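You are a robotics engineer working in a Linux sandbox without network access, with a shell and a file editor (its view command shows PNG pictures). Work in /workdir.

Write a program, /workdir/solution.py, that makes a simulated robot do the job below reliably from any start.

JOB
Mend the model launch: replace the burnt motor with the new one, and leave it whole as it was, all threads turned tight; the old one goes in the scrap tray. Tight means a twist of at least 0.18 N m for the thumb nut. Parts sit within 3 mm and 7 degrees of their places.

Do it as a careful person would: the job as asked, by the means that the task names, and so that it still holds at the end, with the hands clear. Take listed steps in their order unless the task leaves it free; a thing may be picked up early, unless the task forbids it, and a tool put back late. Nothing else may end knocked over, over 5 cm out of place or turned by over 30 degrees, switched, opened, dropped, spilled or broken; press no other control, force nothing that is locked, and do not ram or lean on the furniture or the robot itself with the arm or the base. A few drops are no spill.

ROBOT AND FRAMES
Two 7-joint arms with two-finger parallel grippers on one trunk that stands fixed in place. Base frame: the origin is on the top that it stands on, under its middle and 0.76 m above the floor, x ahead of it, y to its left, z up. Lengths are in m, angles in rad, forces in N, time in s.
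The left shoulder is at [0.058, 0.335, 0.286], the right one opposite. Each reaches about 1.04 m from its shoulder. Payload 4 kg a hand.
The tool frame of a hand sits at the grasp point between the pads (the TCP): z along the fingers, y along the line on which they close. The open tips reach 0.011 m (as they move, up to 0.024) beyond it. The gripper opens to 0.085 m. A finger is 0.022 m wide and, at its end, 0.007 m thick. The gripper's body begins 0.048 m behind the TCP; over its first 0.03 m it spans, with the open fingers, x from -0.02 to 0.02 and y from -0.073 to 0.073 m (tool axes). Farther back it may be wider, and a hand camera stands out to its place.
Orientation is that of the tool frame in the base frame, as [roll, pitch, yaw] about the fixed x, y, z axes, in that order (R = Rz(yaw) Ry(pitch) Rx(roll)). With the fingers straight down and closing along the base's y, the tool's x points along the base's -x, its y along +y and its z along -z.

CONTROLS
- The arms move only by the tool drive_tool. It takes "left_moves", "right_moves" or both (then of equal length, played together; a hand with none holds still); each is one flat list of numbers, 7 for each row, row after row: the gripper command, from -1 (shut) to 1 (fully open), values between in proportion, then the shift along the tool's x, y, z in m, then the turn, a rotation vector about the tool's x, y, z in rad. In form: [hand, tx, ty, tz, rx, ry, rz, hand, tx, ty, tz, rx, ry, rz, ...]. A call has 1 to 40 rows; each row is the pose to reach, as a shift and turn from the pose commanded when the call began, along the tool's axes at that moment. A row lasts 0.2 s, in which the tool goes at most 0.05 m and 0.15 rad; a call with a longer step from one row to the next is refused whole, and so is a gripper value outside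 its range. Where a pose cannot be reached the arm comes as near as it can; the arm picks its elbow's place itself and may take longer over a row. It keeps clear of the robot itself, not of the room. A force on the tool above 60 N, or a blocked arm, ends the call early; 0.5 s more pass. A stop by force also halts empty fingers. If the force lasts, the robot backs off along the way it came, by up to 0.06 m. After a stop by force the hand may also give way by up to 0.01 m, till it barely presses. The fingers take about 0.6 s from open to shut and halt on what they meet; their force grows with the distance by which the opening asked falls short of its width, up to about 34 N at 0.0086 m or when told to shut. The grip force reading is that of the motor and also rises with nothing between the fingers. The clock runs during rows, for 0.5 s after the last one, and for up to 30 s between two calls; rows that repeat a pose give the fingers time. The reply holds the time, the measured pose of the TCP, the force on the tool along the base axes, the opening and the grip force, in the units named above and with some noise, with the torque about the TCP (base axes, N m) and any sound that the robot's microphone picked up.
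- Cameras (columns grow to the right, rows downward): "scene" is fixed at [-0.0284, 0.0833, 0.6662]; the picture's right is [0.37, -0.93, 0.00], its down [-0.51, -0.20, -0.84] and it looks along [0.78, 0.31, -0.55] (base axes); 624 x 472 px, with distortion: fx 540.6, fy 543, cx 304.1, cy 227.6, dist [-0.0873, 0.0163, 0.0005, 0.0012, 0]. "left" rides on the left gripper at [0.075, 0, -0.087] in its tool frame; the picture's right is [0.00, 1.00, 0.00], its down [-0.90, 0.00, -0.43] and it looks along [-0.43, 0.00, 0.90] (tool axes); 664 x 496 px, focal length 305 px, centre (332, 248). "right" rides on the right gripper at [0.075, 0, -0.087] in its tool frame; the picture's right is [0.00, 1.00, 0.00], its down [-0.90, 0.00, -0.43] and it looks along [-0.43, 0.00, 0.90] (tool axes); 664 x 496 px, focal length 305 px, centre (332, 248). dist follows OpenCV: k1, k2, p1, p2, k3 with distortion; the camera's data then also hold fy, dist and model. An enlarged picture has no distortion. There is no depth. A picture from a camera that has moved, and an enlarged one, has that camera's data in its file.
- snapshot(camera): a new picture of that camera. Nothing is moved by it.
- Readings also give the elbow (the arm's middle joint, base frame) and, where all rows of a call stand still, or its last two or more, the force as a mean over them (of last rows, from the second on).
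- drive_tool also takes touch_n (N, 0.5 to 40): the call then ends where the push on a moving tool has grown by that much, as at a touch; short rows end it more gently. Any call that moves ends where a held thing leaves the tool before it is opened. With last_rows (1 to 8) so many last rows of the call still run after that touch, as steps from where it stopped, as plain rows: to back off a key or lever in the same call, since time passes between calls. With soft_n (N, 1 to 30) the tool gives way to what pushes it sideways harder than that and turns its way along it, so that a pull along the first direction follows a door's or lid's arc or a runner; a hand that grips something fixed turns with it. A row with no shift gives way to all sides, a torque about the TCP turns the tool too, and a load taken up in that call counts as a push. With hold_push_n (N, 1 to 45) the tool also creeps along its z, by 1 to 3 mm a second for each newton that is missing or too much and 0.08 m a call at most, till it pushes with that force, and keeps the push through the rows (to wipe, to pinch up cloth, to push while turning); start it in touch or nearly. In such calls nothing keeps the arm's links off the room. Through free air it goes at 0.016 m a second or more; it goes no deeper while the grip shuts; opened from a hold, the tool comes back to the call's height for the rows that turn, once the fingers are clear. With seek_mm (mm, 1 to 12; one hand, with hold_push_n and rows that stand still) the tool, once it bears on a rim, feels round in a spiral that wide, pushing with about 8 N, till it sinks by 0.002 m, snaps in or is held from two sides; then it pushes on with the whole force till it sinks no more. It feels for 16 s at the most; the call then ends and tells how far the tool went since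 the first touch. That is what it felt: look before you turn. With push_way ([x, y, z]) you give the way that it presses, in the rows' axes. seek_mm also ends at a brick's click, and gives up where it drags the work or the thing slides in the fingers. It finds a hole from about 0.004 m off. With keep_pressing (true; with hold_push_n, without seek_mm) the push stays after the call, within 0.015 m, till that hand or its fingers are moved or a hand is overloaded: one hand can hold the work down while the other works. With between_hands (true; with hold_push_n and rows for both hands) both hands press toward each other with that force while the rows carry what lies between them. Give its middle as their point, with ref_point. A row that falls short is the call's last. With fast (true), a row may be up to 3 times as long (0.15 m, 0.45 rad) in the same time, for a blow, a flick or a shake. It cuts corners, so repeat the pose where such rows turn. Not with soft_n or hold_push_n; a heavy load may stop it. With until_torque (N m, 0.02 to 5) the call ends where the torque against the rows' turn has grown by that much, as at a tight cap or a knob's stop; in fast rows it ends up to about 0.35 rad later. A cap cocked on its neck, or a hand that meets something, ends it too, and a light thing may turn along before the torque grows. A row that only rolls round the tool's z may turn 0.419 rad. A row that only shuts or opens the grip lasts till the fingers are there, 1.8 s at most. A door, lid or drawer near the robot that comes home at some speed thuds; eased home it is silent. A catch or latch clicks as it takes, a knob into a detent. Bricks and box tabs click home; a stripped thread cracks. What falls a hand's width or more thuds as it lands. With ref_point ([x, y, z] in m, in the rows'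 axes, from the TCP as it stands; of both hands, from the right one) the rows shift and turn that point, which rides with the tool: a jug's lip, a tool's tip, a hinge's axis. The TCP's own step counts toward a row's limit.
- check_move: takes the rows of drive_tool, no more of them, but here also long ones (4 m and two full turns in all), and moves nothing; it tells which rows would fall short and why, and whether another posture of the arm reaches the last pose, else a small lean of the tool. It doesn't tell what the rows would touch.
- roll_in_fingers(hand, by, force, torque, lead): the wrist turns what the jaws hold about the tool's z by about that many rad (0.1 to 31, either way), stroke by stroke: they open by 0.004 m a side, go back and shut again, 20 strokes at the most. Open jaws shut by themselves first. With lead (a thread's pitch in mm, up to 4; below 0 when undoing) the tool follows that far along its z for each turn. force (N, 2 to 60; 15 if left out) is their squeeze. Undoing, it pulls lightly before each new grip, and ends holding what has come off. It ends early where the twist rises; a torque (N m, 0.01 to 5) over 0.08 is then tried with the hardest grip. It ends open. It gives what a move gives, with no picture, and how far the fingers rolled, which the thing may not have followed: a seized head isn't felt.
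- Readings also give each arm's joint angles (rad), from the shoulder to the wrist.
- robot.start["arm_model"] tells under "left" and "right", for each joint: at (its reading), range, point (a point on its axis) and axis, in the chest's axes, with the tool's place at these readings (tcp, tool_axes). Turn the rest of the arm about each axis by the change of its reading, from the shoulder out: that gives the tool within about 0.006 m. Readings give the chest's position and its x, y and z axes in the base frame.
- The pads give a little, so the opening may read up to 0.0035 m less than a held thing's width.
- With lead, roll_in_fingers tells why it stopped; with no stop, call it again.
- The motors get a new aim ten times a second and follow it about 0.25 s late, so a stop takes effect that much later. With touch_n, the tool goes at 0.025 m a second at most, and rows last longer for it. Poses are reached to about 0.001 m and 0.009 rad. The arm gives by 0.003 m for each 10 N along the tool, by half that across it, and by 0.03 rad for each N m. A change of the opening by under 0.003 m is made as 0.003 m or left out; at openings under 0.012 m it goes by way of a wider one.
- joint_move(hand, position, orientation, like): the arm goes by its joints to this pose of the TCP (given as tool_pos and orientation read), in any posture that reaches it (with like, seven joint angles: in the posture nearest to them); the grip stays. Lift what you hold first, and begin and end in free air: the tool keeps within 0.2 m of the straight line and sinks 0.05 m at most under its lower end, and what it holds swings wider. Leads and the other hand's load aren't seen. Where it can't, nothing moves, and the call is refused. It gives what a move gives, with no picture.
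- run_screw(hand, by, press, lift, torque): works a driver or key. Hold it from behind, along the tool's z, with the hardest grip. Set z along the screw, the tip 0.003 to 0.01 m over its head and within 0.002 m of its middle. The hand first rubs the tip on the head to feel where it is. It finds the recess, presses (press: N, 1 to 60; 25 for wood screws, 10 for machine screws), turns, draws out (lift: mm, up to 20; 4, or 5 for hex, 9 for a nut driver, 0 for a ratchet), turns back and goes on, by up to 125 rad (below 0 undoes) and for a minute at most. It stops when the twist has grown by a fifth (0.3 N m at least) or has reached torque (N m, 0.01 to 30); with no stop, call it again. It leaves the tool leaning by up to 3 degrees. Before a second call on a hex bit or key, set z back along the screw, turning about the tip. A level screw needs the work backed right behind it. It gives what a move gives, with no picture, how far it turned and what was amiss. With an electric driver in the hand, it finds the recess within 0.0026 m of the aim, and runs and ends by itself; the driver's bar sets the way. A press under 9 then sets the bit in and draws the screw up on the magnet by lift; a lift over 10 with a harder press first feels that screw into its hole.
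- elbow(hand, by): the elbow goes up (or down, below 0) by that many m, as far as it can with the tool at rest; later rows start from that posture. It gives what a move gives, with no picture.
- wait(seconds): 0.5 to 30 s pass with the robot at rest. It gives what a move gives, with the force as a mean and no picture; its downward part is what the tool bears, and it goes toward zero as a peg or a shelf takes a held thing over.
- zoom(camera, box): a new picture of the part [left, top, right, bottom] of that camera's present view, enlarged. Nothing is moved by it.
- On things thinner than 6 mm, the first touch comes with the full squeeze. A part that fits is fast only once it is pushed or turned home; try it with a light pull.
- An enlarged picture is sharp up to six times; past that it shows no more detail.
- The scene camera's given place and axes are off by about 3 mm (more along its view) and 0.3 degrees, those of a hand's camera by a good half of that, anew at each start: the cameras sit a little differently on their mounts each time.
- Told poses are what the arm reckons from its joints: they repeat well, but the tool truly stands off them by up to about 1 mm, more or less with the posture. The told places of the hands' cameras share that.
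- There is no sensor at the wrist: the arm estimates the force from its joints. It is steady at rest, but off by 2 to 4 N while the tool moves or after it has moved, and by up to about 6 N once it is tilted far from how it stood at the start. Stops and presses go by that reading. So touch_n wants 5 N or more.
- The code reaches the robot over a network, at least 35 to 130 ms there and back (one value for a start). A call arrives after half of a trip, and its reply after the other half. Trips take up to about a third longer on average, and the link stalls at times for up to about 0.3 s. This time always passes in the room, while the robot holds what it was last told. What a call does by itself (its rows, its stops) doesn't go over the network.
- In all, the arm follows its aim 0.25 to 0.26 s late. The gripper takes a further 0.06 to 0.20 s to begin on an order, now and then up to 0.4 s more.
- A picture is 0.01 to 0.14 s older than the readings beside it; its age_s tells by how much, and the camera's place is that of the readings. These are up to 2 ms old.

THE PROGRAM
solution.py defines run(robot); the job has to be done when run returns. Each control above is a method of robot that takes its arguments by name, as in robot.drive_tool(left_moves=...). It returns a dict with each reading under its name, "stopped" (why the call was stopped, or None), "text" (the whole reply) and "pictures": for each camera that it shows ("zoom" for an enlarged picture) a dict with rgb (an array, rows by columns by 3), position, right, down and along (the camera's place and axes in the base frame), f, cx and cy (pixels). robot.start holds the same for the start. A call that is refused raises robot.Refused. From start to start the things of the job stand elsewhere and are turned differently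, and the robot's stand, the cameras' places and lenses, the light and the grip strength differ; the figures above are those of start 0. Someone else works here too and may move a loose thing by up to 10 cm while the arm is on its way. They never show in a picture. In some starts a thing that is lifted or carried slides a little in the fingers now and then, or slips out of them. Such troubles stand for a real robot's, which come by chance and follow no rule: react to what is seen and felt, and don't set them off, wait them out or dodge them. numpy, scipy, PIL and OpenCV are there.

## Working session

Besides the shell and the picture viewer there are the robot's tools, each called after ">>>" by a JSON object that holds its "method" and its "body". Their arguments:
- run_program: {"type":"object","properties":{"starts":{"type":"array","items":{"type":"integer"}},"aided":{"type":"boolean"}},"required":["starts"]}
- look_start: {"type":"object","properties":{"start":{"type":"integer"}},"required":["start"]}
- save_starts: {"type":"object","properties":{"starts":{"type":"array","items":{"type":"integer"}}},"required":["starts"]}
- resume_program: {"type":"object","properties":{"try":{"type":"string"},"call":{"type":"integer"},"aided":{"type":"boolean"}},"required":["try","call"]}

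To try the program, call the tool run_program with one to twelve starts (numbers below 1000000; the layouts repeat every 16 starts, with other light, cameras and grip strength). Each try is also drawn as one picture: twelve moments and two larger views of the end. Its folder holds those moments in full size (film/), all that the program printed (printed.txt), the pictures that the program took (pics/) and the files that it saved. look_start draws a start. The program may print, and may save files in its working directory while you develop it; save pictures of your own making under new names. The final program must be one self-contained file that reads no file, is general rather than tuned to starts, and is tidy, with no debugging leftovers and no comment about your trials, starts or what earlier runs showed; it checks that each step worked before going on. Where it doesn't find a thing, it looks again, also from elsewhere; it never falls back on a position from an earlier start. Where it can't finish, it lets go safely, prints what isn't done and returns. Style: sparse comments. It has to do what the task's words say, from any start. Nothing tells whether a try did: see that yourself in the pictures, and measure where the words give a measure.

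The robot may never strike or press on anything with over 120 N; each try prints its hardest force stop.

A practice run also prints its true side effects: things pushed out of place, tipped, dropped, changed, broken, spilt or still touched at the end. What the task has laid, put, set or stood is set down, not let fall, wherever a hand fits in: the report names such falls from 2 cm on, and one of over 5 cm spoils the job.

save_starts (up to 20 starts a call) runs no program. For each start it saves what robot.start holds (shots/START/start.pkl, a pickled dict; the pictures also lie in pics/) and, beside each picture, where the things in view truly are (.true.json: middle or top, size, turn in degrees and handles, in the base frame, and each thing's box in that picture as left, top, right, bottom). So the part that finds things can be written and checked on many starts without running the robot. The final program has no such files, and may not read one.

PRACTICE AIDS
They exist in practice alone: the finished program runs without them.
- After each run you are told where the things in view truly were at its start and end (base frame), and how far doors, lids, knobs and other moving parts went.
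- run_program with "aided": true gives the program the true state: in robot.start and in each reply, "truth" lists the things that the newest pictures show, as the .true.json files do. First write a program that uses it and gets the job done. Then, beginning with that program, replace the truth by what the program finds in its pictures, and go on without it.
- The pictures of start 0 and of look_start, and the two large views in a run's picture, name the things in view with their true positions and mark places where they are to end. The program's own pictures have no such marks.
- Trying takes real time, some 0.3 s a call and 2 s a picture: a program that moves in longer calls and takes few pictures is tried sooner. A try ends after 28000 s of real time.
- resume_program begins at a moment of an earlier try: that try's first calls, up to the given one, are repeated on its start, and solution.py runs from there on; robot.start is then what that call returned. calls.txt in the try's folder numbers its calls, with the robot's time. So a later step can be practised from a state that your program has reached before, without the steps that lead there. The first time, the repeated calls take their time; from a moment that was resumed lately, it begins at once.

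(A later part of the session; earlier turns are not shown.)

```bash
cd /workdir && cat src/c_view.py src/d_hand.py
```

```text
# ---------------------------------------------------------------- seeing

SURE, LIKELY = 0.55, 0.45


class View:
    """A picture, with the camera's pose and what is known to stand in front of it."""

    def __init__(self, picture, camera, blockers=(), white=(1, 1, 1)):
        self.rgb = picture['rgb']
        self.white = np.float32(white)
        self.camera = camera
        self.eye = camera[:3, 3]
        self.f = picture['f']
        self.centre = np.array([picture['cx'], picture['cy']]) - 0.5
        self.size = np.array(self.rgb.shape[1::-1])
        self.blockers = list(blockers)
        self.image = (self.rgb.astype(np.float32) / 255) ** 0.7
        self.cache = {}

    def project(self, points):
        local = (points - self.eye) @ self.camera[:3, :3]
        depth = np.maximum(local[..., 2], 1e-3)
        return self.centre + self.f * local[..., :2] / depth[..., None], depth

    def shows(self, points, blockers=()):
        pixels, depth = self.project(points)
        seen = (pixels > 3).all(1) & (pixels < self.size - 4).all(1) & (depth > 0.02)
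        for shape, T in itertools.chain(self.blockers, blockers):
            if seen.any():
                back = inv(T)
                seen[seen] = ~shape.hides(apply(back, points[seen]), apply(back, self.eye))
        return seen

    def gradient(self, blur):
        """The colour gradients at this blur, and how steep one must be to stand out from the grain."""
        if blur not in self.cache:
            smooth = cv2.GaussianBlur(self.image, (0, 0), blur)
            gx, gy = [cv2.Sobel(smooth, cv2.CV_32F, *d, scale=blur / 8) for d in ((1, 0), (0, 1))]
            grain = np.median(np.sqrt((gx[::4, ::4] ** 2 + gy[::4, ::4] ** 2).sum(2)))
            self.cache[blur] = gx, gy, max(2.2 * grain, 0.007)
        return self.cache[blur]

    def edges(self, points, tangents, reach):
        """For each edge point: how far across it the picture's edge lies, how plain that is, and which way."""
        pixels, depth = self.project(points)
        run = unit(self.project(points + 1e-4 * tangents)[0] - pixels)
        across = run[:, ::-1] * [-1, 1]
        scale = self.f / depth
        reach = np.maximum(reach * scale, 1.3)
        blur = 0.8 if np.median(reach) < 5 else 1.4 if np.median(reach) < 14 else 2.5
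        gx, gy, grain = self.gradient(blur)
        count = int(np.clip(1.5 * reach.max() / blur, 3, 20))
        steps = np.arange(-count - 1, count + 2) / count
        comb = pixels[:, None] + (reach[:, None] * steps)[..., None] * across[:, None]
        combs = [(comb + shift * blur * run[:, None]).astype(np.float32) for shift in (-1.5, 0, 1.5)]
        gx, gy = [sum(cv2.remap(g, at, None, cv2.INTER_LINEAR) for at in combs) / 3 for g in (gx, gy)]
        nx, ny = across[:, 0, None, None], across[:, 1, None, None]
        steep = np.linalg.norm(gx * nx + gy * ny, axis=2)
        askew = np.linalg.norm(gx * ny - gy * nx, axis=2)
        before, here, after = steep[:, :-2], steep[:, 1:-1], steep[:, 2:]
        clear = np.maximum(here - 1.5 * askew[:, 1:-1], 0) * ((here >= before) & (here > after))
        plain = clear ** 2 / (clear ** 2 + grain ** 2)
        best = (plain * (clear + 1e-9) ** 0.15 * (1 - 0.5 * steps[1:-1] ** 2)).argmax(1)
        pick = np.arange(len(points)), best
        bend = np.minimum((before + after - 2 * here)[pick], -1e-9)
        offset = (steps[1:-1][best] + np.clip(0.5 * (before - after)[pick] / bend, -0.5, 0.5) / count) * reach
        ray = (pixels - self.centre) / self.f
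        way = np.c_[across, -(across * ray).sum(1)] @ self.camera[:3, :3].T
        return offset / scale, plain[pick], way, reach / scale

    def colours(self):
        """How much each pixel looks like each of the parts' colours; glare looks half like any."""
        rgb = cv2.GaussianBlur(self.rgb.astype(np.float32), (0, 0), 0.8)
        red, green, blue = np.moveaxis(np.log(rgb / self.white + 6), 2, 0)
        hue, depth = np.arctan2(green - blue, red - green) / DEG, np.hypot(green - blue, red - green)
        light = red - np.percentile(red[::4, ::4], 80)

        def ramp(value, low, high):
            return np.clip((value - low) / (high - low), 0, 1)

        layers = [ramp(abs(hue - 6), 20, 12) * ramp(depth, 0.3, 0.65),
                  ramp(abs(hue - 61), 13, 8) * ramp(depth, 0.65, 1.0),
                  ramp(abs(hue - 76), 14, 8) * ramp(depth, 0.65, 1.0),
                  ramp(depth, 0.35, 0.18) * ramp(light, -1.1, -0.7),
                  ramp(abs(hue - 44), 15, 9) * ramp(abs(depth - 0.6), 0.42, 0.28) * ramp(light, -0.25, -0.55)]
        return np.maximum(np.float32(layers), 0.5 * ramp(rgb[..., 0], 240, 252))

    def read(self, layer, points):
        column, row = np.clip(np.round(self.project(points)[0]), 0, self.size - 1).astype(int).T
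        return layer[row, column]

    def maps(self, zoom):
        """The picture shrunk by zoom: a map of nearby edges for each of eight directions, then the colours."""
        if ('maps', zoom) not in self.cache:
            small = cv2.resize(self.image, None, fx=zoom, fy=zoom, interpolation=cv2.INTER_AREA)
            small = cv2.GaussianBlur(small, (0, 0), 0.6)
            gx, gy = [cv2.Sobel(small, cv2.CV_32F, *d, scale=1 / 8) for d in ((1, 0), (0, 1))]
            doubled = (gx * gx - gy * gy).sum(2) + 2j * (gx * gy).sum(2)
            steep = np.sqrt(np.abs(doubled))
            grain = max(2.5 * np.median(steep), 0.012)
            plain = steep ** 2 / (steep ** 2 + grain ** 2)
            layers = []
            for k in range(8):
                layer = plain * np.maximum(np.cos(np.angle(doubled) - k * np.pi / 4), 0) ** 2
                layer = layer.astype(np.float32) * (steep >= 0.75 * cv2.dilate(steep, np.ones((3, 3))))
                layer = 0.7 * cv2.dilate(layer, np.ones((3, 3))) + 0.3 * layer
                layers.append(layer - 0.6 * cv2.blur(layer, (15, 15)))
            layers += [cv2.resize(c, small.shape[1::-1], interpolation=cv2.INTER_AREA) for c in self.colours]
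            self.cache['maps', zoom] = np.array(layers)
        return self.cache['maps', zoom]

    def scan(self, shape, T, shifts, cell):
        """How well the shape's edges and colours match, to about cell mm, at each shift from the pose."""
        eye = apply(inv(T), self.eye)
        lines = some(np.flatnonzero(shape.facing(eye)), 56)
        points = apply(T, shape.points[lines])
        run = self.project(points + 1e-4 * shape.tangents[lines] @ T[:3, :3].T)[0] - self.project(points)[0]
        layer = np.round(np.arctan2(run[:, 0], -run[:, 1]) * 8 / np.pi).astype(np.int32) % 8
        for colour, patches in shape.coloured(eye):
            patches = some(patches, 10)
            points = np.vstack([points, apply(T, shape.skin[patches])])
            layer = np.r_[layer, np.full(len(patches), 8 + colour, np.int32)]
        zoom = min(1.0, 2 ** (round(3 * np.log2(self.project(T[:3, 3])[1] / (self.f * cell * MM))) / 3))
        maps = self.maps(zoom)
        local, shifts = [np.float32(p @ self.camera[:3, :3]) for p in (points - self.eye, shifts)]
        scale = np.float32(self.f * zoom) / np.maximum(local[:, 2] + shifts[:, 2, None], 0.01)
        column, row = [np.clip((local[:, i] + shifts[:, i, None]) * scale + np.float32((self.centre[i] + 0.5) * zoom),
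                               0, maps.shape[2 - i] - 1).astype(np.int32) for i in (0, 1)]
        return maps.ravel()[(layer * maps.shape[1] + row) * maps.shape[2] + column].mean(1)


def some(items, count):
    return items[np.linspace(0, len(items) - 1, min(len(items), count)).astype(int)]


def grid(step, *halves):
    return np.array(list(itertools.product(*[np.arange(-(h // step), h // step + 1) * step * MM for h in halves])))


def visible_edges(shape, T, view, blockers):
    """The edge points of a shape that a view shows, and the share that they are of those facing it."""
    facing = np.flatnonzero(shape.facing(apply(inv(T), view.eye)))
    facing = facing[~shape.hides(shape.points[facing], apply(inv(T), view.eye))]
    seen = facing[view.shows(apply(T, shape.points[facing]), blockers)]
    return seen, len(seen) / max(len(facing), 1)


def fit(shape, T, views, slack, blockers=(), reaches=(4, 2.5, 1.5, 1, 0.6, 0.6), axes=np.eye(3), prior=None):
    """Moves a shape till its edges lie on the pictures' edges.

    slack says how far it may shift (mm) and turn (degrees) along the given axes.
    """
    prior = T if prior is None else prior
    frame = np.kron(np.eye(2), axes)
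    stiffness = frame @ np.diag((np.array(slack) * ([MM] * 3 + [DEG] * 3)) ** -2.0) @ frame.T
    for turn, reach in enumerate(reaches):
        if turn % 2 == 0:
            seen = [visible_edges(shape, T, view, blockers)[0] for view in views]
        rows = []
        for view, which in zip(views, seen):
            if len(which) > 3:
                points = apply(T, shape.points[which])
                offset, plain, way, span = view.edges(points, shape.tangents[which] @ T[:3, :3].T, reach * MM)
                rows.append(np.c_[way, np.cross(points - T[:3, 3], way), offset, plain, span])
        if not rows:
            break
        rows = np.vstack(rows)
        J, offset, plain, span = rows[:, :6], *rows[:, 6:].T
        away = np.r_[prior[:3, 3] - T[:3, 3], rotvec(prior[:3, :3] @ T[:3, :3].T)]
        step = np.zeros(6)
        for width in (1.0, 0.5, 0.3):
            weight = plain / (1 + ((offset - J @ step) / (width * span)) ** 2) ** 2
            weight *= min(1, 60 / len(J)) / (0.25 * span) ** 2
            step = np.linalg.solve(J.T * weight @ J + stiffness, J.T @ (weight * offset) + stiffness @ away)
        T = pose(T[:3, 3] + step[:3], rot(step[3:]) @ T[:3, :3])
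    return T


def support(shape, T, views, blockers=()):
    """The share of a shape's visible edges that the pictures bear out, and how much of it they show."""
    total = count = shown = 0
    for view in views:
        which, share = visible_edges(shape, T, view, blockers)
        if len(which) > 3:
            offset, plain, _, span = view.edges(apply(T, shape.points[which]),
                                                shape.tangents[which] @ T[:3, :3].T, 0.7 * MM)
            total += (plain * np.clip(1.6 - 1.2 * np.abs(offset) / span, 0, 1)).sum()
            count += len(which)
            shown = max(shown, share)
    return total / max(count, 1), shown


def likeness(shape, T, views, blockers=()):
    """How well the pictures bear out the least well matched of a shape's colours."""
    samples = {}
    for view in views:
        for colour, patches in shape.coloured(apply(inv(T), view.eye)):
            points = apply(T, shape.skin[patches])
            points = points[view.shows(points, [*blockers, (shape, T)])]
            samples.setdefault(colour, []).extend(view.read(view.colours[colour], points))
    return min([np.mean(s) for s in samples.values() if len(s) > 2], default=0.5)


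def credit(shape, T, views, blockers=()):
    """How sure it is that the shape lies there, from 0 to 1."""
    score, shown = support(shape, T, views, blockers)
    sunk = -min([other.distance(apply(inv(U) @ T, shape.skin)).min() for other, U in blockers], default=0)
    return (score * min(1, shown / 0.4) * min(1, 0.3 + likeness(shape, T, views, blockers) / 0.6)
            * np.clip(1.3 - sunk / (10 * MM), 0.3, 1))


def search(shape, views, turns, places, cell, slack, blockers=(), count=24, hints=(), axes=np.eye(3)):
    """Tries the shape in each turn at each place, fits the likeliest poses, and gives the best with its credit."""
    middle = places.mean(0)
    weights = [0.1 + view.shows(places + 5 * MM * Z, blockers) for view in views]
    guesses = [(np.inf, T) for T in hints]
    for turn in turns:
        scores = sum(weight * view.scan(shape, pose(middle, turn), places - middle, cell)
                     for view, weight in zip(views, weights)) / (0.5 + sum(weights))
        guesses.append((scores.max(), pose(places[scores.argmax()], turn)))
    guesses.sort(key=lambda guess: -guess[0])
    reaches = cell * np.array([2, 1.5, 1, 0.6])
    best = -1, None
    for first in range(0, min(len(guesses), 6 * count), count):
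        fits = [fit(shape, T, views, slack, blockers, reaches, axes) for _, T in guesses[first:first + count]]
        fits.sort(key=lambda T: -credit(shape, T, views, blockers))
        fits = [fit(shape, T @ twin, views, slack, blockers, (2, 1.5, 1, 1, 0.6, 0.6), axes)
                for T in fits[:2 if first else 3] for twin in shape.lookalikes]
        best = max([best] + [(credit(shape, T, views, blockers), T) for T in fits], key=lambda found: found[0])
        if best[0] > SURE + 0.1:
            break
    return best


# ---------------------------------------------------------------- the arm

SHOULDER = np.array([0.058, 0.335, 0.286])
UPPER_ARM, FOREARM, WRIST_TO_TCP = 0.421, 0.314, 0.31
WRIST_REACH = 0.722
FULL_OPENING = 0.085
DOWN = np.diag([1.0, -1.0, -1.0])


def tool_pose(position, yaw, lean=(0, 0, 0)):
    """Fingers down with the camera on the side given by yaw, then leant by a level rotation vector."""
    return pose(position, rot(lean) @ rot(yaw * Z) @ DOWN)


def told_pose(reply, side):
    return pose(reply[side + '_tool_pos'], Rotation.from_euler('xyz', reply[side + '_orientation']).as_matrix())


def bearing(position):
    return float(np.arctan2(position[1] - SHOULDER[1], position[0] - SHOULDER[0]))


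def lean_of(T):
    return angle(-Z, T[:3, 2])


def to_wrist(T):
    return T[:3, 3] - WRIST_TO_TCP * T[:3, 2] - SHOULDER


def forearm(T):
    """The direction of the forearm when the elbow is up."""
    line = to_wrist(T)
    length = np.linalg.norm(line)
    dip = np.arccos(np.clip((FOREARM ** 2 + length ** 2 - UPPER_ARM ** 2) / (2 * FOREARM * length), -1, 1))
    return np.cos(dip) * line / length + np.sin(dip) * unit(np.cross(np.cross(Z, line), line))


def wrist_angles(T):
    """How far the wrist is bent and twisted when the elbow is up."""
    x, y, z = forearm(T) @ T[:3, :3]
    return np.arccos(np.clip(z, -1, 1)), np.arctan2(y, x)


def reachable(T, spare=0.0):
    if np.linalg.norm(to_wrist(T)) > WRIST_REACH - spare:
        return False
    bend, twist = wrist_angles(T)
    return 20 * DEG < bend < 110 * DEG and abs(twist) < 155 * DEG


def within_reach(T, pivot=None):
    """The pose, leant outward about the pivot by as little as the arm needs."""
    pivot = T[:3, 3] if pivot is None else pivot
    notch = pose(pivot, rot(rot(bearing(pivot) * Z) @ -Y * DEG)) @ pose(-pivot)
    for _ in range(60):
        if np.linalg.norm(to_wrist(T)) <= WRIST_REACH:
            break
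        T = notch @ T
    return T


def between(start, goal, step):
    """Poses a row apart from start to goal, twisting the way round that the wrist allows."""
    lean, final_lean = swing(-Z, start[:3, 2]), swing(-Z, goal[:3, 2])
    yaw = heading(rot(-lean) @ start[:3, :3])
    spin = wrist_angles(goal)[1] - wrist_angles(start)[1]
    spin += wrap(heading(rot(-final_lean) @ goal[:3, :3]) - yaw - spin)
    shift, tip = goal[:3, 3] - start[:3, 3], final_lean - lean
    count = int(max(np.linalg.norm(shift) / step, abs(spin) / 0.14 + np.linalg.norm(tip) / 0.1)) + 1
    return [tool_pose(start[:3, 3] + s * shift, yaw + s * spin, lean + s * tip)
            for s in np.arange(1, count + 1) / count]


class Hand:
    def __init__(self, robot):
        self.robot = robot
        self.read(robot.start)
        self.aim = self.pose
        self.opening = FULL_OPENING

    def read(self, reply):
        self.pose = told_pose(reply, 'left')
        self.width, self.elbow = reply['left_gripper_width'], reply['left_elbow']
        return reply

    def drive(self, steps, **options):
        """Runs rows of (shift, turn) from the present aim. True if a touch or a torque ended them."""
        grip = 2 * self.opening / FULL_OPENING - 1
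        rows = [float(v) for shift, turn in steps for v in (grip, *shift, *turn)]
        reply = self.read(self.robot.drive_tool(left_moves=rows, **options))
        self.aim = self.aim @ pose(steps[-1][0], rot(steps[-1][1]))
        stopped = reply['stopped'] or ('out of reach' in reply['text'] and 'the pose is out of reach')
        if not stopped:
            return False
        self.aim = self.pose
        if 'left the tool' in stopped:
            raise Dropped('the part slipped out of the fingers')
        if 'asked' not in stopped:
            raise Trouble(stopped)
        return True

    def follow(self, path, **options):
        while path:
            steps = []
            for T in inv(self.aim) @ np.array(path[:40]):
                steps.append((T[:3, 3], rotvec(T)))
                if np.linalg.norm(steps[-1][1]) > 2.7:
                    break
            if self.drive(steps, **options):
                return True
            path = path[len(steps):]
        return False

    def line(self, goal, step, **options):
        return self.follow(between(self.aim, goal, step), **options)

    def settle(self, goal, tolerance=2 * MM):
        """Takes out what the tool misses a pose in free air by."""
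        for _ in range(4):
            self.aim = self.pose
            miss = inv(goal) @ self.pose
            if np.linalg.norm(miss[:3, 3]) + 0.05 * np.linalg.norm(rotvec(miss)) < tolerance:
                return
            self.line(goal, 0.02)
        if np.linalg.norm(miss[:3, 3]) > 3 * MM:
            raise Trouble('the arm does not reach its aim')

    def raise_elbow(self):
        """Lifts the elbow if it has drifted aside, where the wrist would run short of travel."""
        sag = (SHOULDER + to_wrist(self.pose) - FOREARM * forearm(self.pose) - self.elbow)[2]
        if sag > 0.025:
            self.read(self.robot.elbow(hand='left', by=float(sag)))
            self.aim = self.pose

    def set_opening(self, opening):
        self.opening = float(np.clip(opening, 0, FULL_OPENING))
        self.drive([(np.zeros(3), np.zeros(3))])

    def spin(self, by, **options):
        count = int(abs(by) / 0.415) + 1
        return self.drive([(np.zeros(3), by * i / count * Z) for i in range(1, count + 1)], **options)
```

```bash
cd /workdir && cat src/e_bench.py
```

```text
# ---------------------------------------------------------------- the things

TABLE_HEIGHT = -0.02
TRAY_FLOOR = 4 * MM
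PITCH, THREAD = 1 * MM, 6 * MM


def turns(yaws, pitches=(0,), rolls=(0,)):
    return [rot(a * DEG * Z) @ rot(b * DEG * Y) @ rot(c * DEG * X) for a in yaws for b in pitches for c in rolls]


@dataclasses.dataclass(eq=False)
class Thing:
    name: str
    shape: Shape
    turns: list              # how it may lie, for a search
    mark: int = None         # the colour that gives it away
    grips: list = ()         # (cost, closing axis, middle, width)
    rests: list = ()         # (grips it then takes to fit it, the side that is up)
    seat: np.ndarray = None  # its place in the boat
    twins: list = ()         # turns that leave it the same
    nose: tuple = (1, 0, 0)  # best points aft when it lies on the table
    perch: float = 0         # how far above its seat it rests when loose
    lift: float = 0          # how far above that it is free
    pose: np.ndarray = None


def thumb_nut():
    flats = [rot(a * DEG * Z) @ X for a in range(15, 360, 30)]
    return Thing('thumb nut', nut_shape(), turns([0], [0, 180]) + turns(range(0, 360, 20), np.arange(1, 8) * 22.5),
                 BRASS, grips=[(0, axis, (0, 0, 0), 26.3) for axis in flats[:6]] + [(2, Z, (0, 0, -2.5), 16)],
                 rests=[(1, Z), (3, -Z)] + [(2, up) for up in flats], seat=pose((0, 0, 97.6 * MM)),
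                 twins=turns(range(0, 360, 30)), nose=(0, 0, -1), perch=THREAD, lift=10 * MM)


def motor_clamp():
    grips = [(cost + abs(x) / 16, axis, (x, 0, 0), width)
             for cost, axis, width in ((0, Y, 20.2), (1, Z, 9.9)) for x in (0, -12, 12, -24, 24)]
    return Thing('motor clamp', clamp_shape(), turns(range(0, 180, 10), range(-24, 25, 12), range(0, 180, 30)),
                 ORANGE, grips=grips + [(2, X, (0, 0, 0), 80.2)], rests=[(1, Z), (1, -Z), (2, Y), (2, -Y)],
                 seat=pose((5 * MM, 0, 82 * MM)), twins=turns([0], [0], [0, 180]), lift=26 * MM)


def motor(name, body, cap, mark):
    across = [(abs(a) / 30, rot(a * DEG * X) @ Y, 30) for a in range(-36, 37, 12)] + [(0.5, Z, 23)]
    grips = [(cost + abs(x) / 8, axis, (x, 0, 0), width) for cost, axis, width in across for x in (0, -8, 8)]
    return Thing(name, motor_shape(body, cap),
                 turns(range(0, 360, 15), (-20, 0, 20), range(0, 180, 45)) + turns(range(0, 180, 20), [-90]),
                 mark, grips=grips + [(2, X, (7.2, 0, 0), 56)], rests=[(1, Z), (1, -Z), (2, Y), (2, -Y), (2, X)],
                 seat=pose((35.85 * MM, 0, 65.5 * MM)), twins=turns([0], [0], [0, 180]), lift=20 * MM)


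def gripper(opening):
    return gripper_shape(int(round(opening / MM)))


def opening_for(width):
    return min(width + 9 * MM, FULL_OPENING)


def cheapest(options, examine, limit):
    """Examines (cost, option) pairs, cheapest first; examine gives what one costs on top, and what comes of it."""
    best = np.inf, None
    for cost, option in sorted(options, key=lambda pair: pair[0])[:limit]:
        if cost + 0.2 >= best[0]:
            break
        extra, result = examine(option, best[0] - cost)
        if cost + extra < best[0]:
            best = cost + extra, result
    return best


def squeeze_cost(gap):
    """What it costs to bring the fingers this near to something."""
    return np.interp(min(gap, 1) / MM, (-0.51, -0.5, 0.5, 1.2, 4), (1e9, 12, 3, 0.4, 0))


def awkwardness(tool):
    return (lean_of(tool) / (30 * DEG)) ** 2 + 0.2 * abs(wrist_angles(tool)[1])


def shallowness(depth):
    return np.interp(depth / MM, (1, 3, 7), (3, 0.5, 0))


class Bench:
    """What is known of the things and the table, and the plans that follow from it."""

    def __init__(self, other_hand):
        self.boat = Thing('launch', boat_shape(), turns(range(0, 360, 5)))
        self.tray = Thing('scrap tray', tray_shape(), turns(range(0, 180, 10)), RED)
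        self.nut, self.clamp = thumb_nut(), motor_clamp()
        self.old, self.new = motor('burnt motor', CHARRED, None, CHARRED), motor('new motor', STEEL, RED, RED)
        self.parts = [self.nut, self.clamp, self.old, self.new]
        self.other_hand = gripper(FULL_OPENING), other_hand
        self.table = TABLE_HEIGHT
        self.cells = self.room = None
        self.chance = np.random.default_rng(0)

    def others(self, *skipped):
        return [(t.shape, t.pose) for t in (self.boat, self.tray, *self.parts)
                if t.pose is not None and t not in skipped]

    def seat(self, part):
        return self.boat.pose @ part.seat

    def aboard(self, part):
        x, y, z = apply(inv(self.boat.pose), part.pose[:3, 3]) / MM
        return -175 < x < 206 and abs(y) < 62 and z > FLOOR_HEIGHT

    def ashore(self, part):
        return not self.aboard(part)

    def seated(self, part):
        miss = inv(self.seat(part)) @ part.pose
        tilt = angle(miss[:3, 2], Z)
        if part is not self.nut:
            tilt = min(np.linalg.norm(rotvec(miss[:3, :3] @ twin)) for twin in part.twins)
        return np.hypot(*miss[:2, 3]) < 2 * MM and -2.5 * MM < miss[2, 3] < part.perch + 2 * MM and tilt < 5 * DEG

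    def over_tray(self, T):
        x, y, _ = apply(inv(self.tray.pose), T[:3, 3]) / MM
        return abs(x) < 50 and abs(y) < 35

    def in_tray(self, part):
        return self.over_tray(part.pose) and part.pose[2, 3] - self.table < 22 * MM and abs(part.pose[2, 0]) < 0.15

    def move_boat(self, T):
        for part in self.parts:
            if part.pose is not None and self.aboard(part):
                part.pose = T @ inv(self.boat.pose) @ part.pose
        self.boat.pose = T

    def gaps(self, points, others):
        """How far each point is from the nearest of the others, up to 4 cm."""
        gaps = np.full(len(points), 0.04)
        for shape, T in others:
            local = apply(inv(T), points)
            near = (np.abs(local - shape.middle) < shape.half + 0.04).all(1)
            gaps[near] = np.minimum(gaps[near], shape.distance(local[near]))
        return gaps

    def gap(self, shape, T, *skipped):
        """How near a shape comes to the things, the other hand and the leaflet that leans back behind the boat."""
        points = apply(T, shape.hull)
        others = self.others(*skipped) + [self.other_hand]
        gaps = [self.gaps(points, others).min()]
        gaps += [self.gaps(apply(U, other.hull), [(shape, T)]).min() for other, U in others]
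        if self.boat.pose is not None:
            far_side = apply(self.boat.pose, self.boat.shape.points)[:, 1].max() + 0.04
            gaps.append((far_side + 0.6 * (points[:, 2] - self.table) - points[:, 1]).min())
        return min(gaps)

    def height(self, shape, T):
        return (shape.hull @ T[2, :3]).min() + T[2, 3] - self.table

    def hand_gap(self, opening, T, *skipped):
        return min(self.gap(gripper(opening), T, *skipped), self.height(gripper(opening), T) + 2 * MM)

    def map_table(self, views):
        """Notes how much bare table lies round each spot; what is under the known things counts as bare."""
        self.cells = self.boat.pose[:3, 3] + grid(5, 350, 350, 0)
        seen = np.array([view.shows(self.cells, self.others()) for view in views])
        plain = np.array([view.read(view.colours[STEEL], self.cells) > 0.4 for view in views])
        covered = np.minimum(*[self.gaps(self.cells + z * Z, self.others()) for z in (0.005, 0.07)]) < 0.012
        bare = (covered | seen.any(0) & (plain | ~seen).all(0)).astype(np.uint8).reshape(141, 141)
        self.room = cv2.distanceTransform(np.pad(bare, 1), cv2.DIST_L2, 5)[1:-1, 1:-1].ravel() * 5 * MM

    def spots(self, part, near):
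        """Bare spots on the boat's near side, with their cost: roomy, close by and easy to reach is best."""
        free = np.minimum(*[self.gaps(self.cells + z * Z, self.others(part)) for z in (0.005, 0.07)])
        aside = -apply(inv(self.boat.pose), self.cells)[:, 1]
        cost = (12 * np.linalg.norm((self.cells - near)[:, :2], axis=1) + 60 * (0.04 - free)
                + 50 * np.maximum(0.065 - self.room, 0) + 40 * np.maximum(0.125 - aside, 0)
                + 25 * np.maximum(np.linalg.norm((self.cells - SHOULDER)[:, :2], axis=1) - 0.7, 0))
        cost[(self.room < 0.035) | (free < 0.016) | (aside < 0.08)] = np.inf
        spots = []
        while len(spots) < 30 and np.isfinite(cost.min()):
            spots.append((cost.min(), self.cells[cost.argmin()]))
            cost[np.linalg.norm(self.cells - spots[-1][1], axis=1) < 0.014] = np.inf
        return spots

    def resting_places(self, thing, views, centre, radius):
        """Where within the radius a thing may lie, judged by what could bear it and by its colour."""
        others = self.others(thing)
        places = np.r_[centre[:2], self.table]
        if thing is self.tray:
            return places + grid(4, radius / MM, radius / MM, 0)
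        places = places + 0.053 * Z + grid(4, radius / MM, radius / MM, 48)
        gaps = np.minimum(self.gaps(places, others), places[:, 2] - self.table)
        places = places[(gaps > 3 * MM) & (gaps < 22 * MM)]
        total = count = 0
        for view in views:
            scale = view.f * MM / view.project(places.mean(0))[1]
            layer = cv2.GaussianBlur(view.colours[thing.mark], (0, 0), 3 * scale)
            if thing is self.new:
                layer = cv2.dilate(layer, np.ones((int(36 * scale),) * 2))
                layer *= cv2.GaussianBlur(view.colours[STEEL], (0, 0), 3 * scale)
            shown = view.shows(places)
            total, count = total + shown * view.read(layer, places), count + shown
        return places[np.argsort(-total / np.maximum(count, 2))[:1500]]

    def steady_poses(self, part, T):
        """The poses near T in which a part would stay: in its seat, or flat on the table or in the tray."""
        up = min((T[:3, :3] @ up for _, up in part.rests), key=lambda up: angle(up, Z))
        flat = pose(T[:3, 3], rot(swing(up, Z)) @ T[:3, :3])
        seat = min((self.seat(part) @ pose(turn=twin) for twin in part.twins),
                   key=lambda U: np.linalg.norm(rotvec(U.T @ T)))
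        if part.perch:
            seat = at_height(pose(seat[:3, 3], flat[:3, :3]), np.clip(T[2, 3], seat[2, 3], seat[2, 3] + part.perch))
        flat = raised(flat, -self.height(part.shape, flat))
        if self.tray.pose is not None and self.over_tray(flat):
            flat = raised(flat, TRAY_FLOOR)
        return [U for U in (seat, flat)
                if np.linalg.norm((U - T)[:3, 3]) < 8 * MM and np.linalg.norm(rotvec(U.T @ T)) < 30 * DEG]

    def route(self, start, goal, load, margin, step):
        """A way to the goal that rises no higher over the things than the load needs; load is (shape, offset)s."""
        path = [start] + between(start, goal, 0.012)
        lifts = np.zeros(len(path))
        for i, T in enumerate(path):
            while lifts[i] < 0.2:
                U = within_reach(raised(T, lifts[i]))
                gap = min(min(self.gap(shape, U @ G), self.height(shape, U @ G)) for shape, G in load)
                if gap >= margin:
                    break
                lifts[i] += max(margin - gap, 4 * MM)
        lifts = np.minimum(np.maximum.accumulate(lifts), np.maximum.accumulate(lifts[::-1])[::-1])
        lifts = sliding_window_view(np.pad(lifts, 1), 3).max(1)
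        corners = [start] + [within_reach(raised(T, lift)) for T, lift in zip(path, lifts)] + [goal]
        rows = [start]
        for a, b, c in zip(corners, corners[1:], corners[2:] + [None]):
            if c is None or len(between(rows[-1], c, step)) > 1:
                rows += between(rows[-1], b, step)
        return rows[1:]

    def square_grasps(self, part):
        """Ways to take a part by its faces, as (cost, tool pose, width)."""
        for cost, axis, middle, width in part.grips:
            closing, middle, width = part.pose[:3, :3] @ axis, apply(part.pose, np.multiply(middle, MM)), width * MM
            for side, pitch in itertools.product((1, -1), (0, 5, -5, 10, -10, 17, -17, 25, -25, 35, -35, 45, -45)):
                along = rot(closing * pitch * DEG) @ unit(closing[2] * closing - Z)
                T = pose(middle, np.c_[np.cross(side * closing, along), side * closing, along])
                T = backed(T, tip_length(width) - 7 * MM)
                if lean_of(T) > 50 * DEG or not reachable(T):
                    continue
                awkward = awkwardness(T)
                low = max(0, *[1.5 * MM - self.height(gripper(w), T) for w in (width, opening_for(width))])
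                for rise in np.arange(low, 9 * MM, 2 * MM):
                    depth = 7 * MM + rise * along[2]
                    if depth > 0.9 * MM:
                        yield cost + awkward + shallowness(depth), raised(T, rise), width

    def rough_grasps(self, part):
        """Ways to take a part by whatever edges it shows, for where the fingers cannot get square to it."""
        points = apply(part.pose, part.shape.hull)
        middles = apply(part.pose, np.unique([middle for _, _, middle, _ in part.grips], axis=0) * MM)
        leans = [(0, 0)] + [(a * s, b * s) for a, b in ((1, 0), (0, 1)) for s in (-28, -17, -8, 8, 17, 28)]
        for middle, yaw, lean in itertools.product(middles, range(0, 360, 15), leans):
            T = tool_pose(middle, yaw * DEG) @ pose(turn=rot(np.r_[lean, 0] * DEG))
            if not reachable(backed(T, 0.02)):
                continue
            local = apply(inv(T), points)
            local = local[np.abs(local[:, 0]) < 11 * MM]
            ends = [local[side * local[:, 1] > (side * local[:, 1]).max() - 0.8 * MM] for side in (-1, 1)]
            first, second = [end.mean(0) for end in ends]
            width, top = np.ptp(local[:, 1]), max(end[:, 2].min() for end in ends)
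            cost = 4 + (angle(second - first, Y) / (22 * DEG)) ** 2 + awkwardness(T)
            cost += np.linalg.norm(middle - part.pose[:3, 3]) / 0.016
            for depth in np.array([8, 5, 3, 1.5]) * MM if width < FULL_OPENING - 4 * MM else ():
                U = T @ pose((0, (first[1] + second[1]) / 2, top + depth - tip_length(width)))
                yield cost + shallowness(depth), U, width

    def fittings(self, part, grip, spare):
        """Tool poses that put a part in its seat from this grip, with their cost."""
        tools = [self.seat(part) @ pose(part.perch * Z, twin) @ inv(grip) for twin in part.twins]
        return [(2 * lean_of(T) + 0.2 * abs(wrist_angles(T)[1]), T) for T in tools
                if abs(grip[1, 2]) < 0.25 and abs(grip[1, 0]) < (2 if part is self.nut else 0.25)
                and lean_of(T) < 20 * DEG and reachable(raised(T, part.lift), spare)]

    def restings(self, part, grip, goal):
        """The sides that a part can be set down on from this grip, with their cost; it may topple the last bit."""
        back = -grip[2, :3]
        options = []
        for steps, up in part.rests:
            lean = angle(up, back)
            topple = np.clip(lean - 36 * DEG, 0, 14 * DEG)
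            if lean - topple < 50 * DEG:
                up = rot(unit(np.cross(up, back)) * topple) @ up
                cost = {'seat': 12, 'tray': 1, 'table': 2}[goal] * steps + 2 * lean ** 2 + 6 * topple
                options.append((cost, rot(swing(up, Z))))
        return options

    def placing(self, part, grip, width, goal, near):
        """The best place for a held part on its way to the goal: (cost, (tool pose, 'seat', 'tray' or 'table'))."""
        opening = opening_for(width)

        def examine_seat(T, _):
            gap = self.hand_gap(opening, T, part)
            return squeeze_cost(gap) if gap > -0.3 * MM else np.inf, (T, 'seat')

        def examine_spot(option, allowance):
            turn, spot, kind = option
            T = pose(spot + 0.012 * Z, turn) @ inv(grip)
            leant = raised(within_reach(raised(T, 0.03), spot + 0.042 * Z), -0.03)
            topple = angle(T[:3, 2], leant[:3, 2])
            if topple > 28 * DEG or not reachable(leant) or 6 * topple > allowance:
                return np.inf, None
            floor = spot[2] - self.table
            T = raised(leant, floor - self.height(part.shape, leant @ grip))
            fall = max(floor + 1 * MM - self.height(gripper(opening), T), 0)
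            T = raised(T, fall)
            gap = min(self.gap(gripper(opening), T, part), self.gap(part.shape, raised(T @ grip, 6 * MM), part))
            crowding = np.interp(gap / MM, (0, 3, 20), (30, 3, 0)) if kind == 'table' else squeeze_cost(gap)
            return 6 * topple + 300 * fall + crowding if gap > 0 and fall < 0.01 else np.inf, (T, kind)

        if goal == 'seat':
            best = cheapest(self.fittings(part, grip, -7 * MM), examine_seat, 12)
            if best[1]:
                return best
        spots = [(cost, spot, 'table') for cost, spot in self.spots(part, near)]
        if goal == 'tray':
            spots = [(cost + 12, spot, kind) for cost, spot, kind in spots]
            spots.append((0, self.tray.pose[:3, 3] + TRAY_FLOOR * Z, 'tray'))
        options = []
        for (cost, rest), yaw in itertools.product(self.restings(part, grip, goal), range(0, 360, 15)):
            turn = rot((heading(self.boat.pose) + yaw * DEG) * Z) @ rest
            nose = turn @ part.nose
            cost += 0.3 * abs(wrist_angles(pose(near, turn) @ inv(grip))[1])
            cost += (np.hypot(*nose[:2]) - nose @ self.boat.pose[:3, 0]) ** 2 * (goal != 'tray')
            options += [(cost + extra, (turn, spot, kind)) for extra, spot, kind in spots]
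        return cheapest(options, examine_spot, 300)

    def fingers_fit(self, part, T, width):
        """A quick test of the fingertips alone."""
        half, tip = width / 2 + 2.5 * MM, tip_length(width + 5 * MM)
        corners = [(x * MM, side * (half + y * MM), tip - z * MM) for side in (-1, 1) for x in (-7, 7)
                   for y, z in ((0, 0), (7, 0), (12.5, 10), (13, 24), (15, 37))]
        corners = apply(T, corners)
        return min(self.gaps(corners, self.others(part)).min(), corners[:, 2].min() - self.table) > -0.5 * MM

    def best_grasp(self, part, goal, grasps, unrest):
        options, placings = [], []
        near = part.pose[:3, 3]
        spot_cost = min([cost for cost, _ in self.spots(part, near)], default=0)
        for cost, T, width in grasps:
            if self.fingers_fit(part, T, width):
                grip = inv(T) @ part.pose
                onward = [c + spot_cost * (goal != 'tray') for c, _ in self.restings(part, grip, goal)]
                onward += [c for c, _ in self.fittings(part, grip, 4 * MM)] if goal == 'seat' else []
                if onward:
                    options.append((cost + min(onward) + self.chance.uniform(0, unrest), (T, width, min(onward))))

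        def examine(option, allowance):
            T, width, onward = option
            choices = []
            for extra, opening in (0, opening_for(width)), (1, min(width + 5 * MM, FULL_OPENING)):
                gap = np.inf
                for back in (0, 0.008, 0.02, 0.04):
                    if extra + squeeze_cost(gap) < min(allowance, 50):
                        gap = min(gap, self.hand_gap(opening, backed(T, back)))
                choices.append((extra + squeeze_cost(gap), opening))
            extra, opening = min(choices)
            if extra >= min(allowance, 50) or len(placings) > 20:
                return np.inf, None
            placings.append(self.placing(part, inv(T) @ part.pose, width, goal, near)[0] - onward)
            return extra + max(placings[-1] - (0 if onward < spot_cost else 3), 0), (T, width, opening)

        return cheapest(options, examine, 2000)[1]

    def plan(self, part, goal, unrest):
        """The best grasp for taking a part toward its goal: (tool pose, width, opening). Unrest varies it."""
        grasps, best = list(self.square_grasps(part)), None
        if self.seated(part) or not self.aboard(part):
            best = self.best_grasp(part, goal, grasps, unrest)
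        best = best or self.best_grasp(part, goal, grasps + list(self.rough_grasps(part)), unrest)
        if best is None:
            raise Stuck(f'the fingers find no room at the {part.name}')
        return best
```

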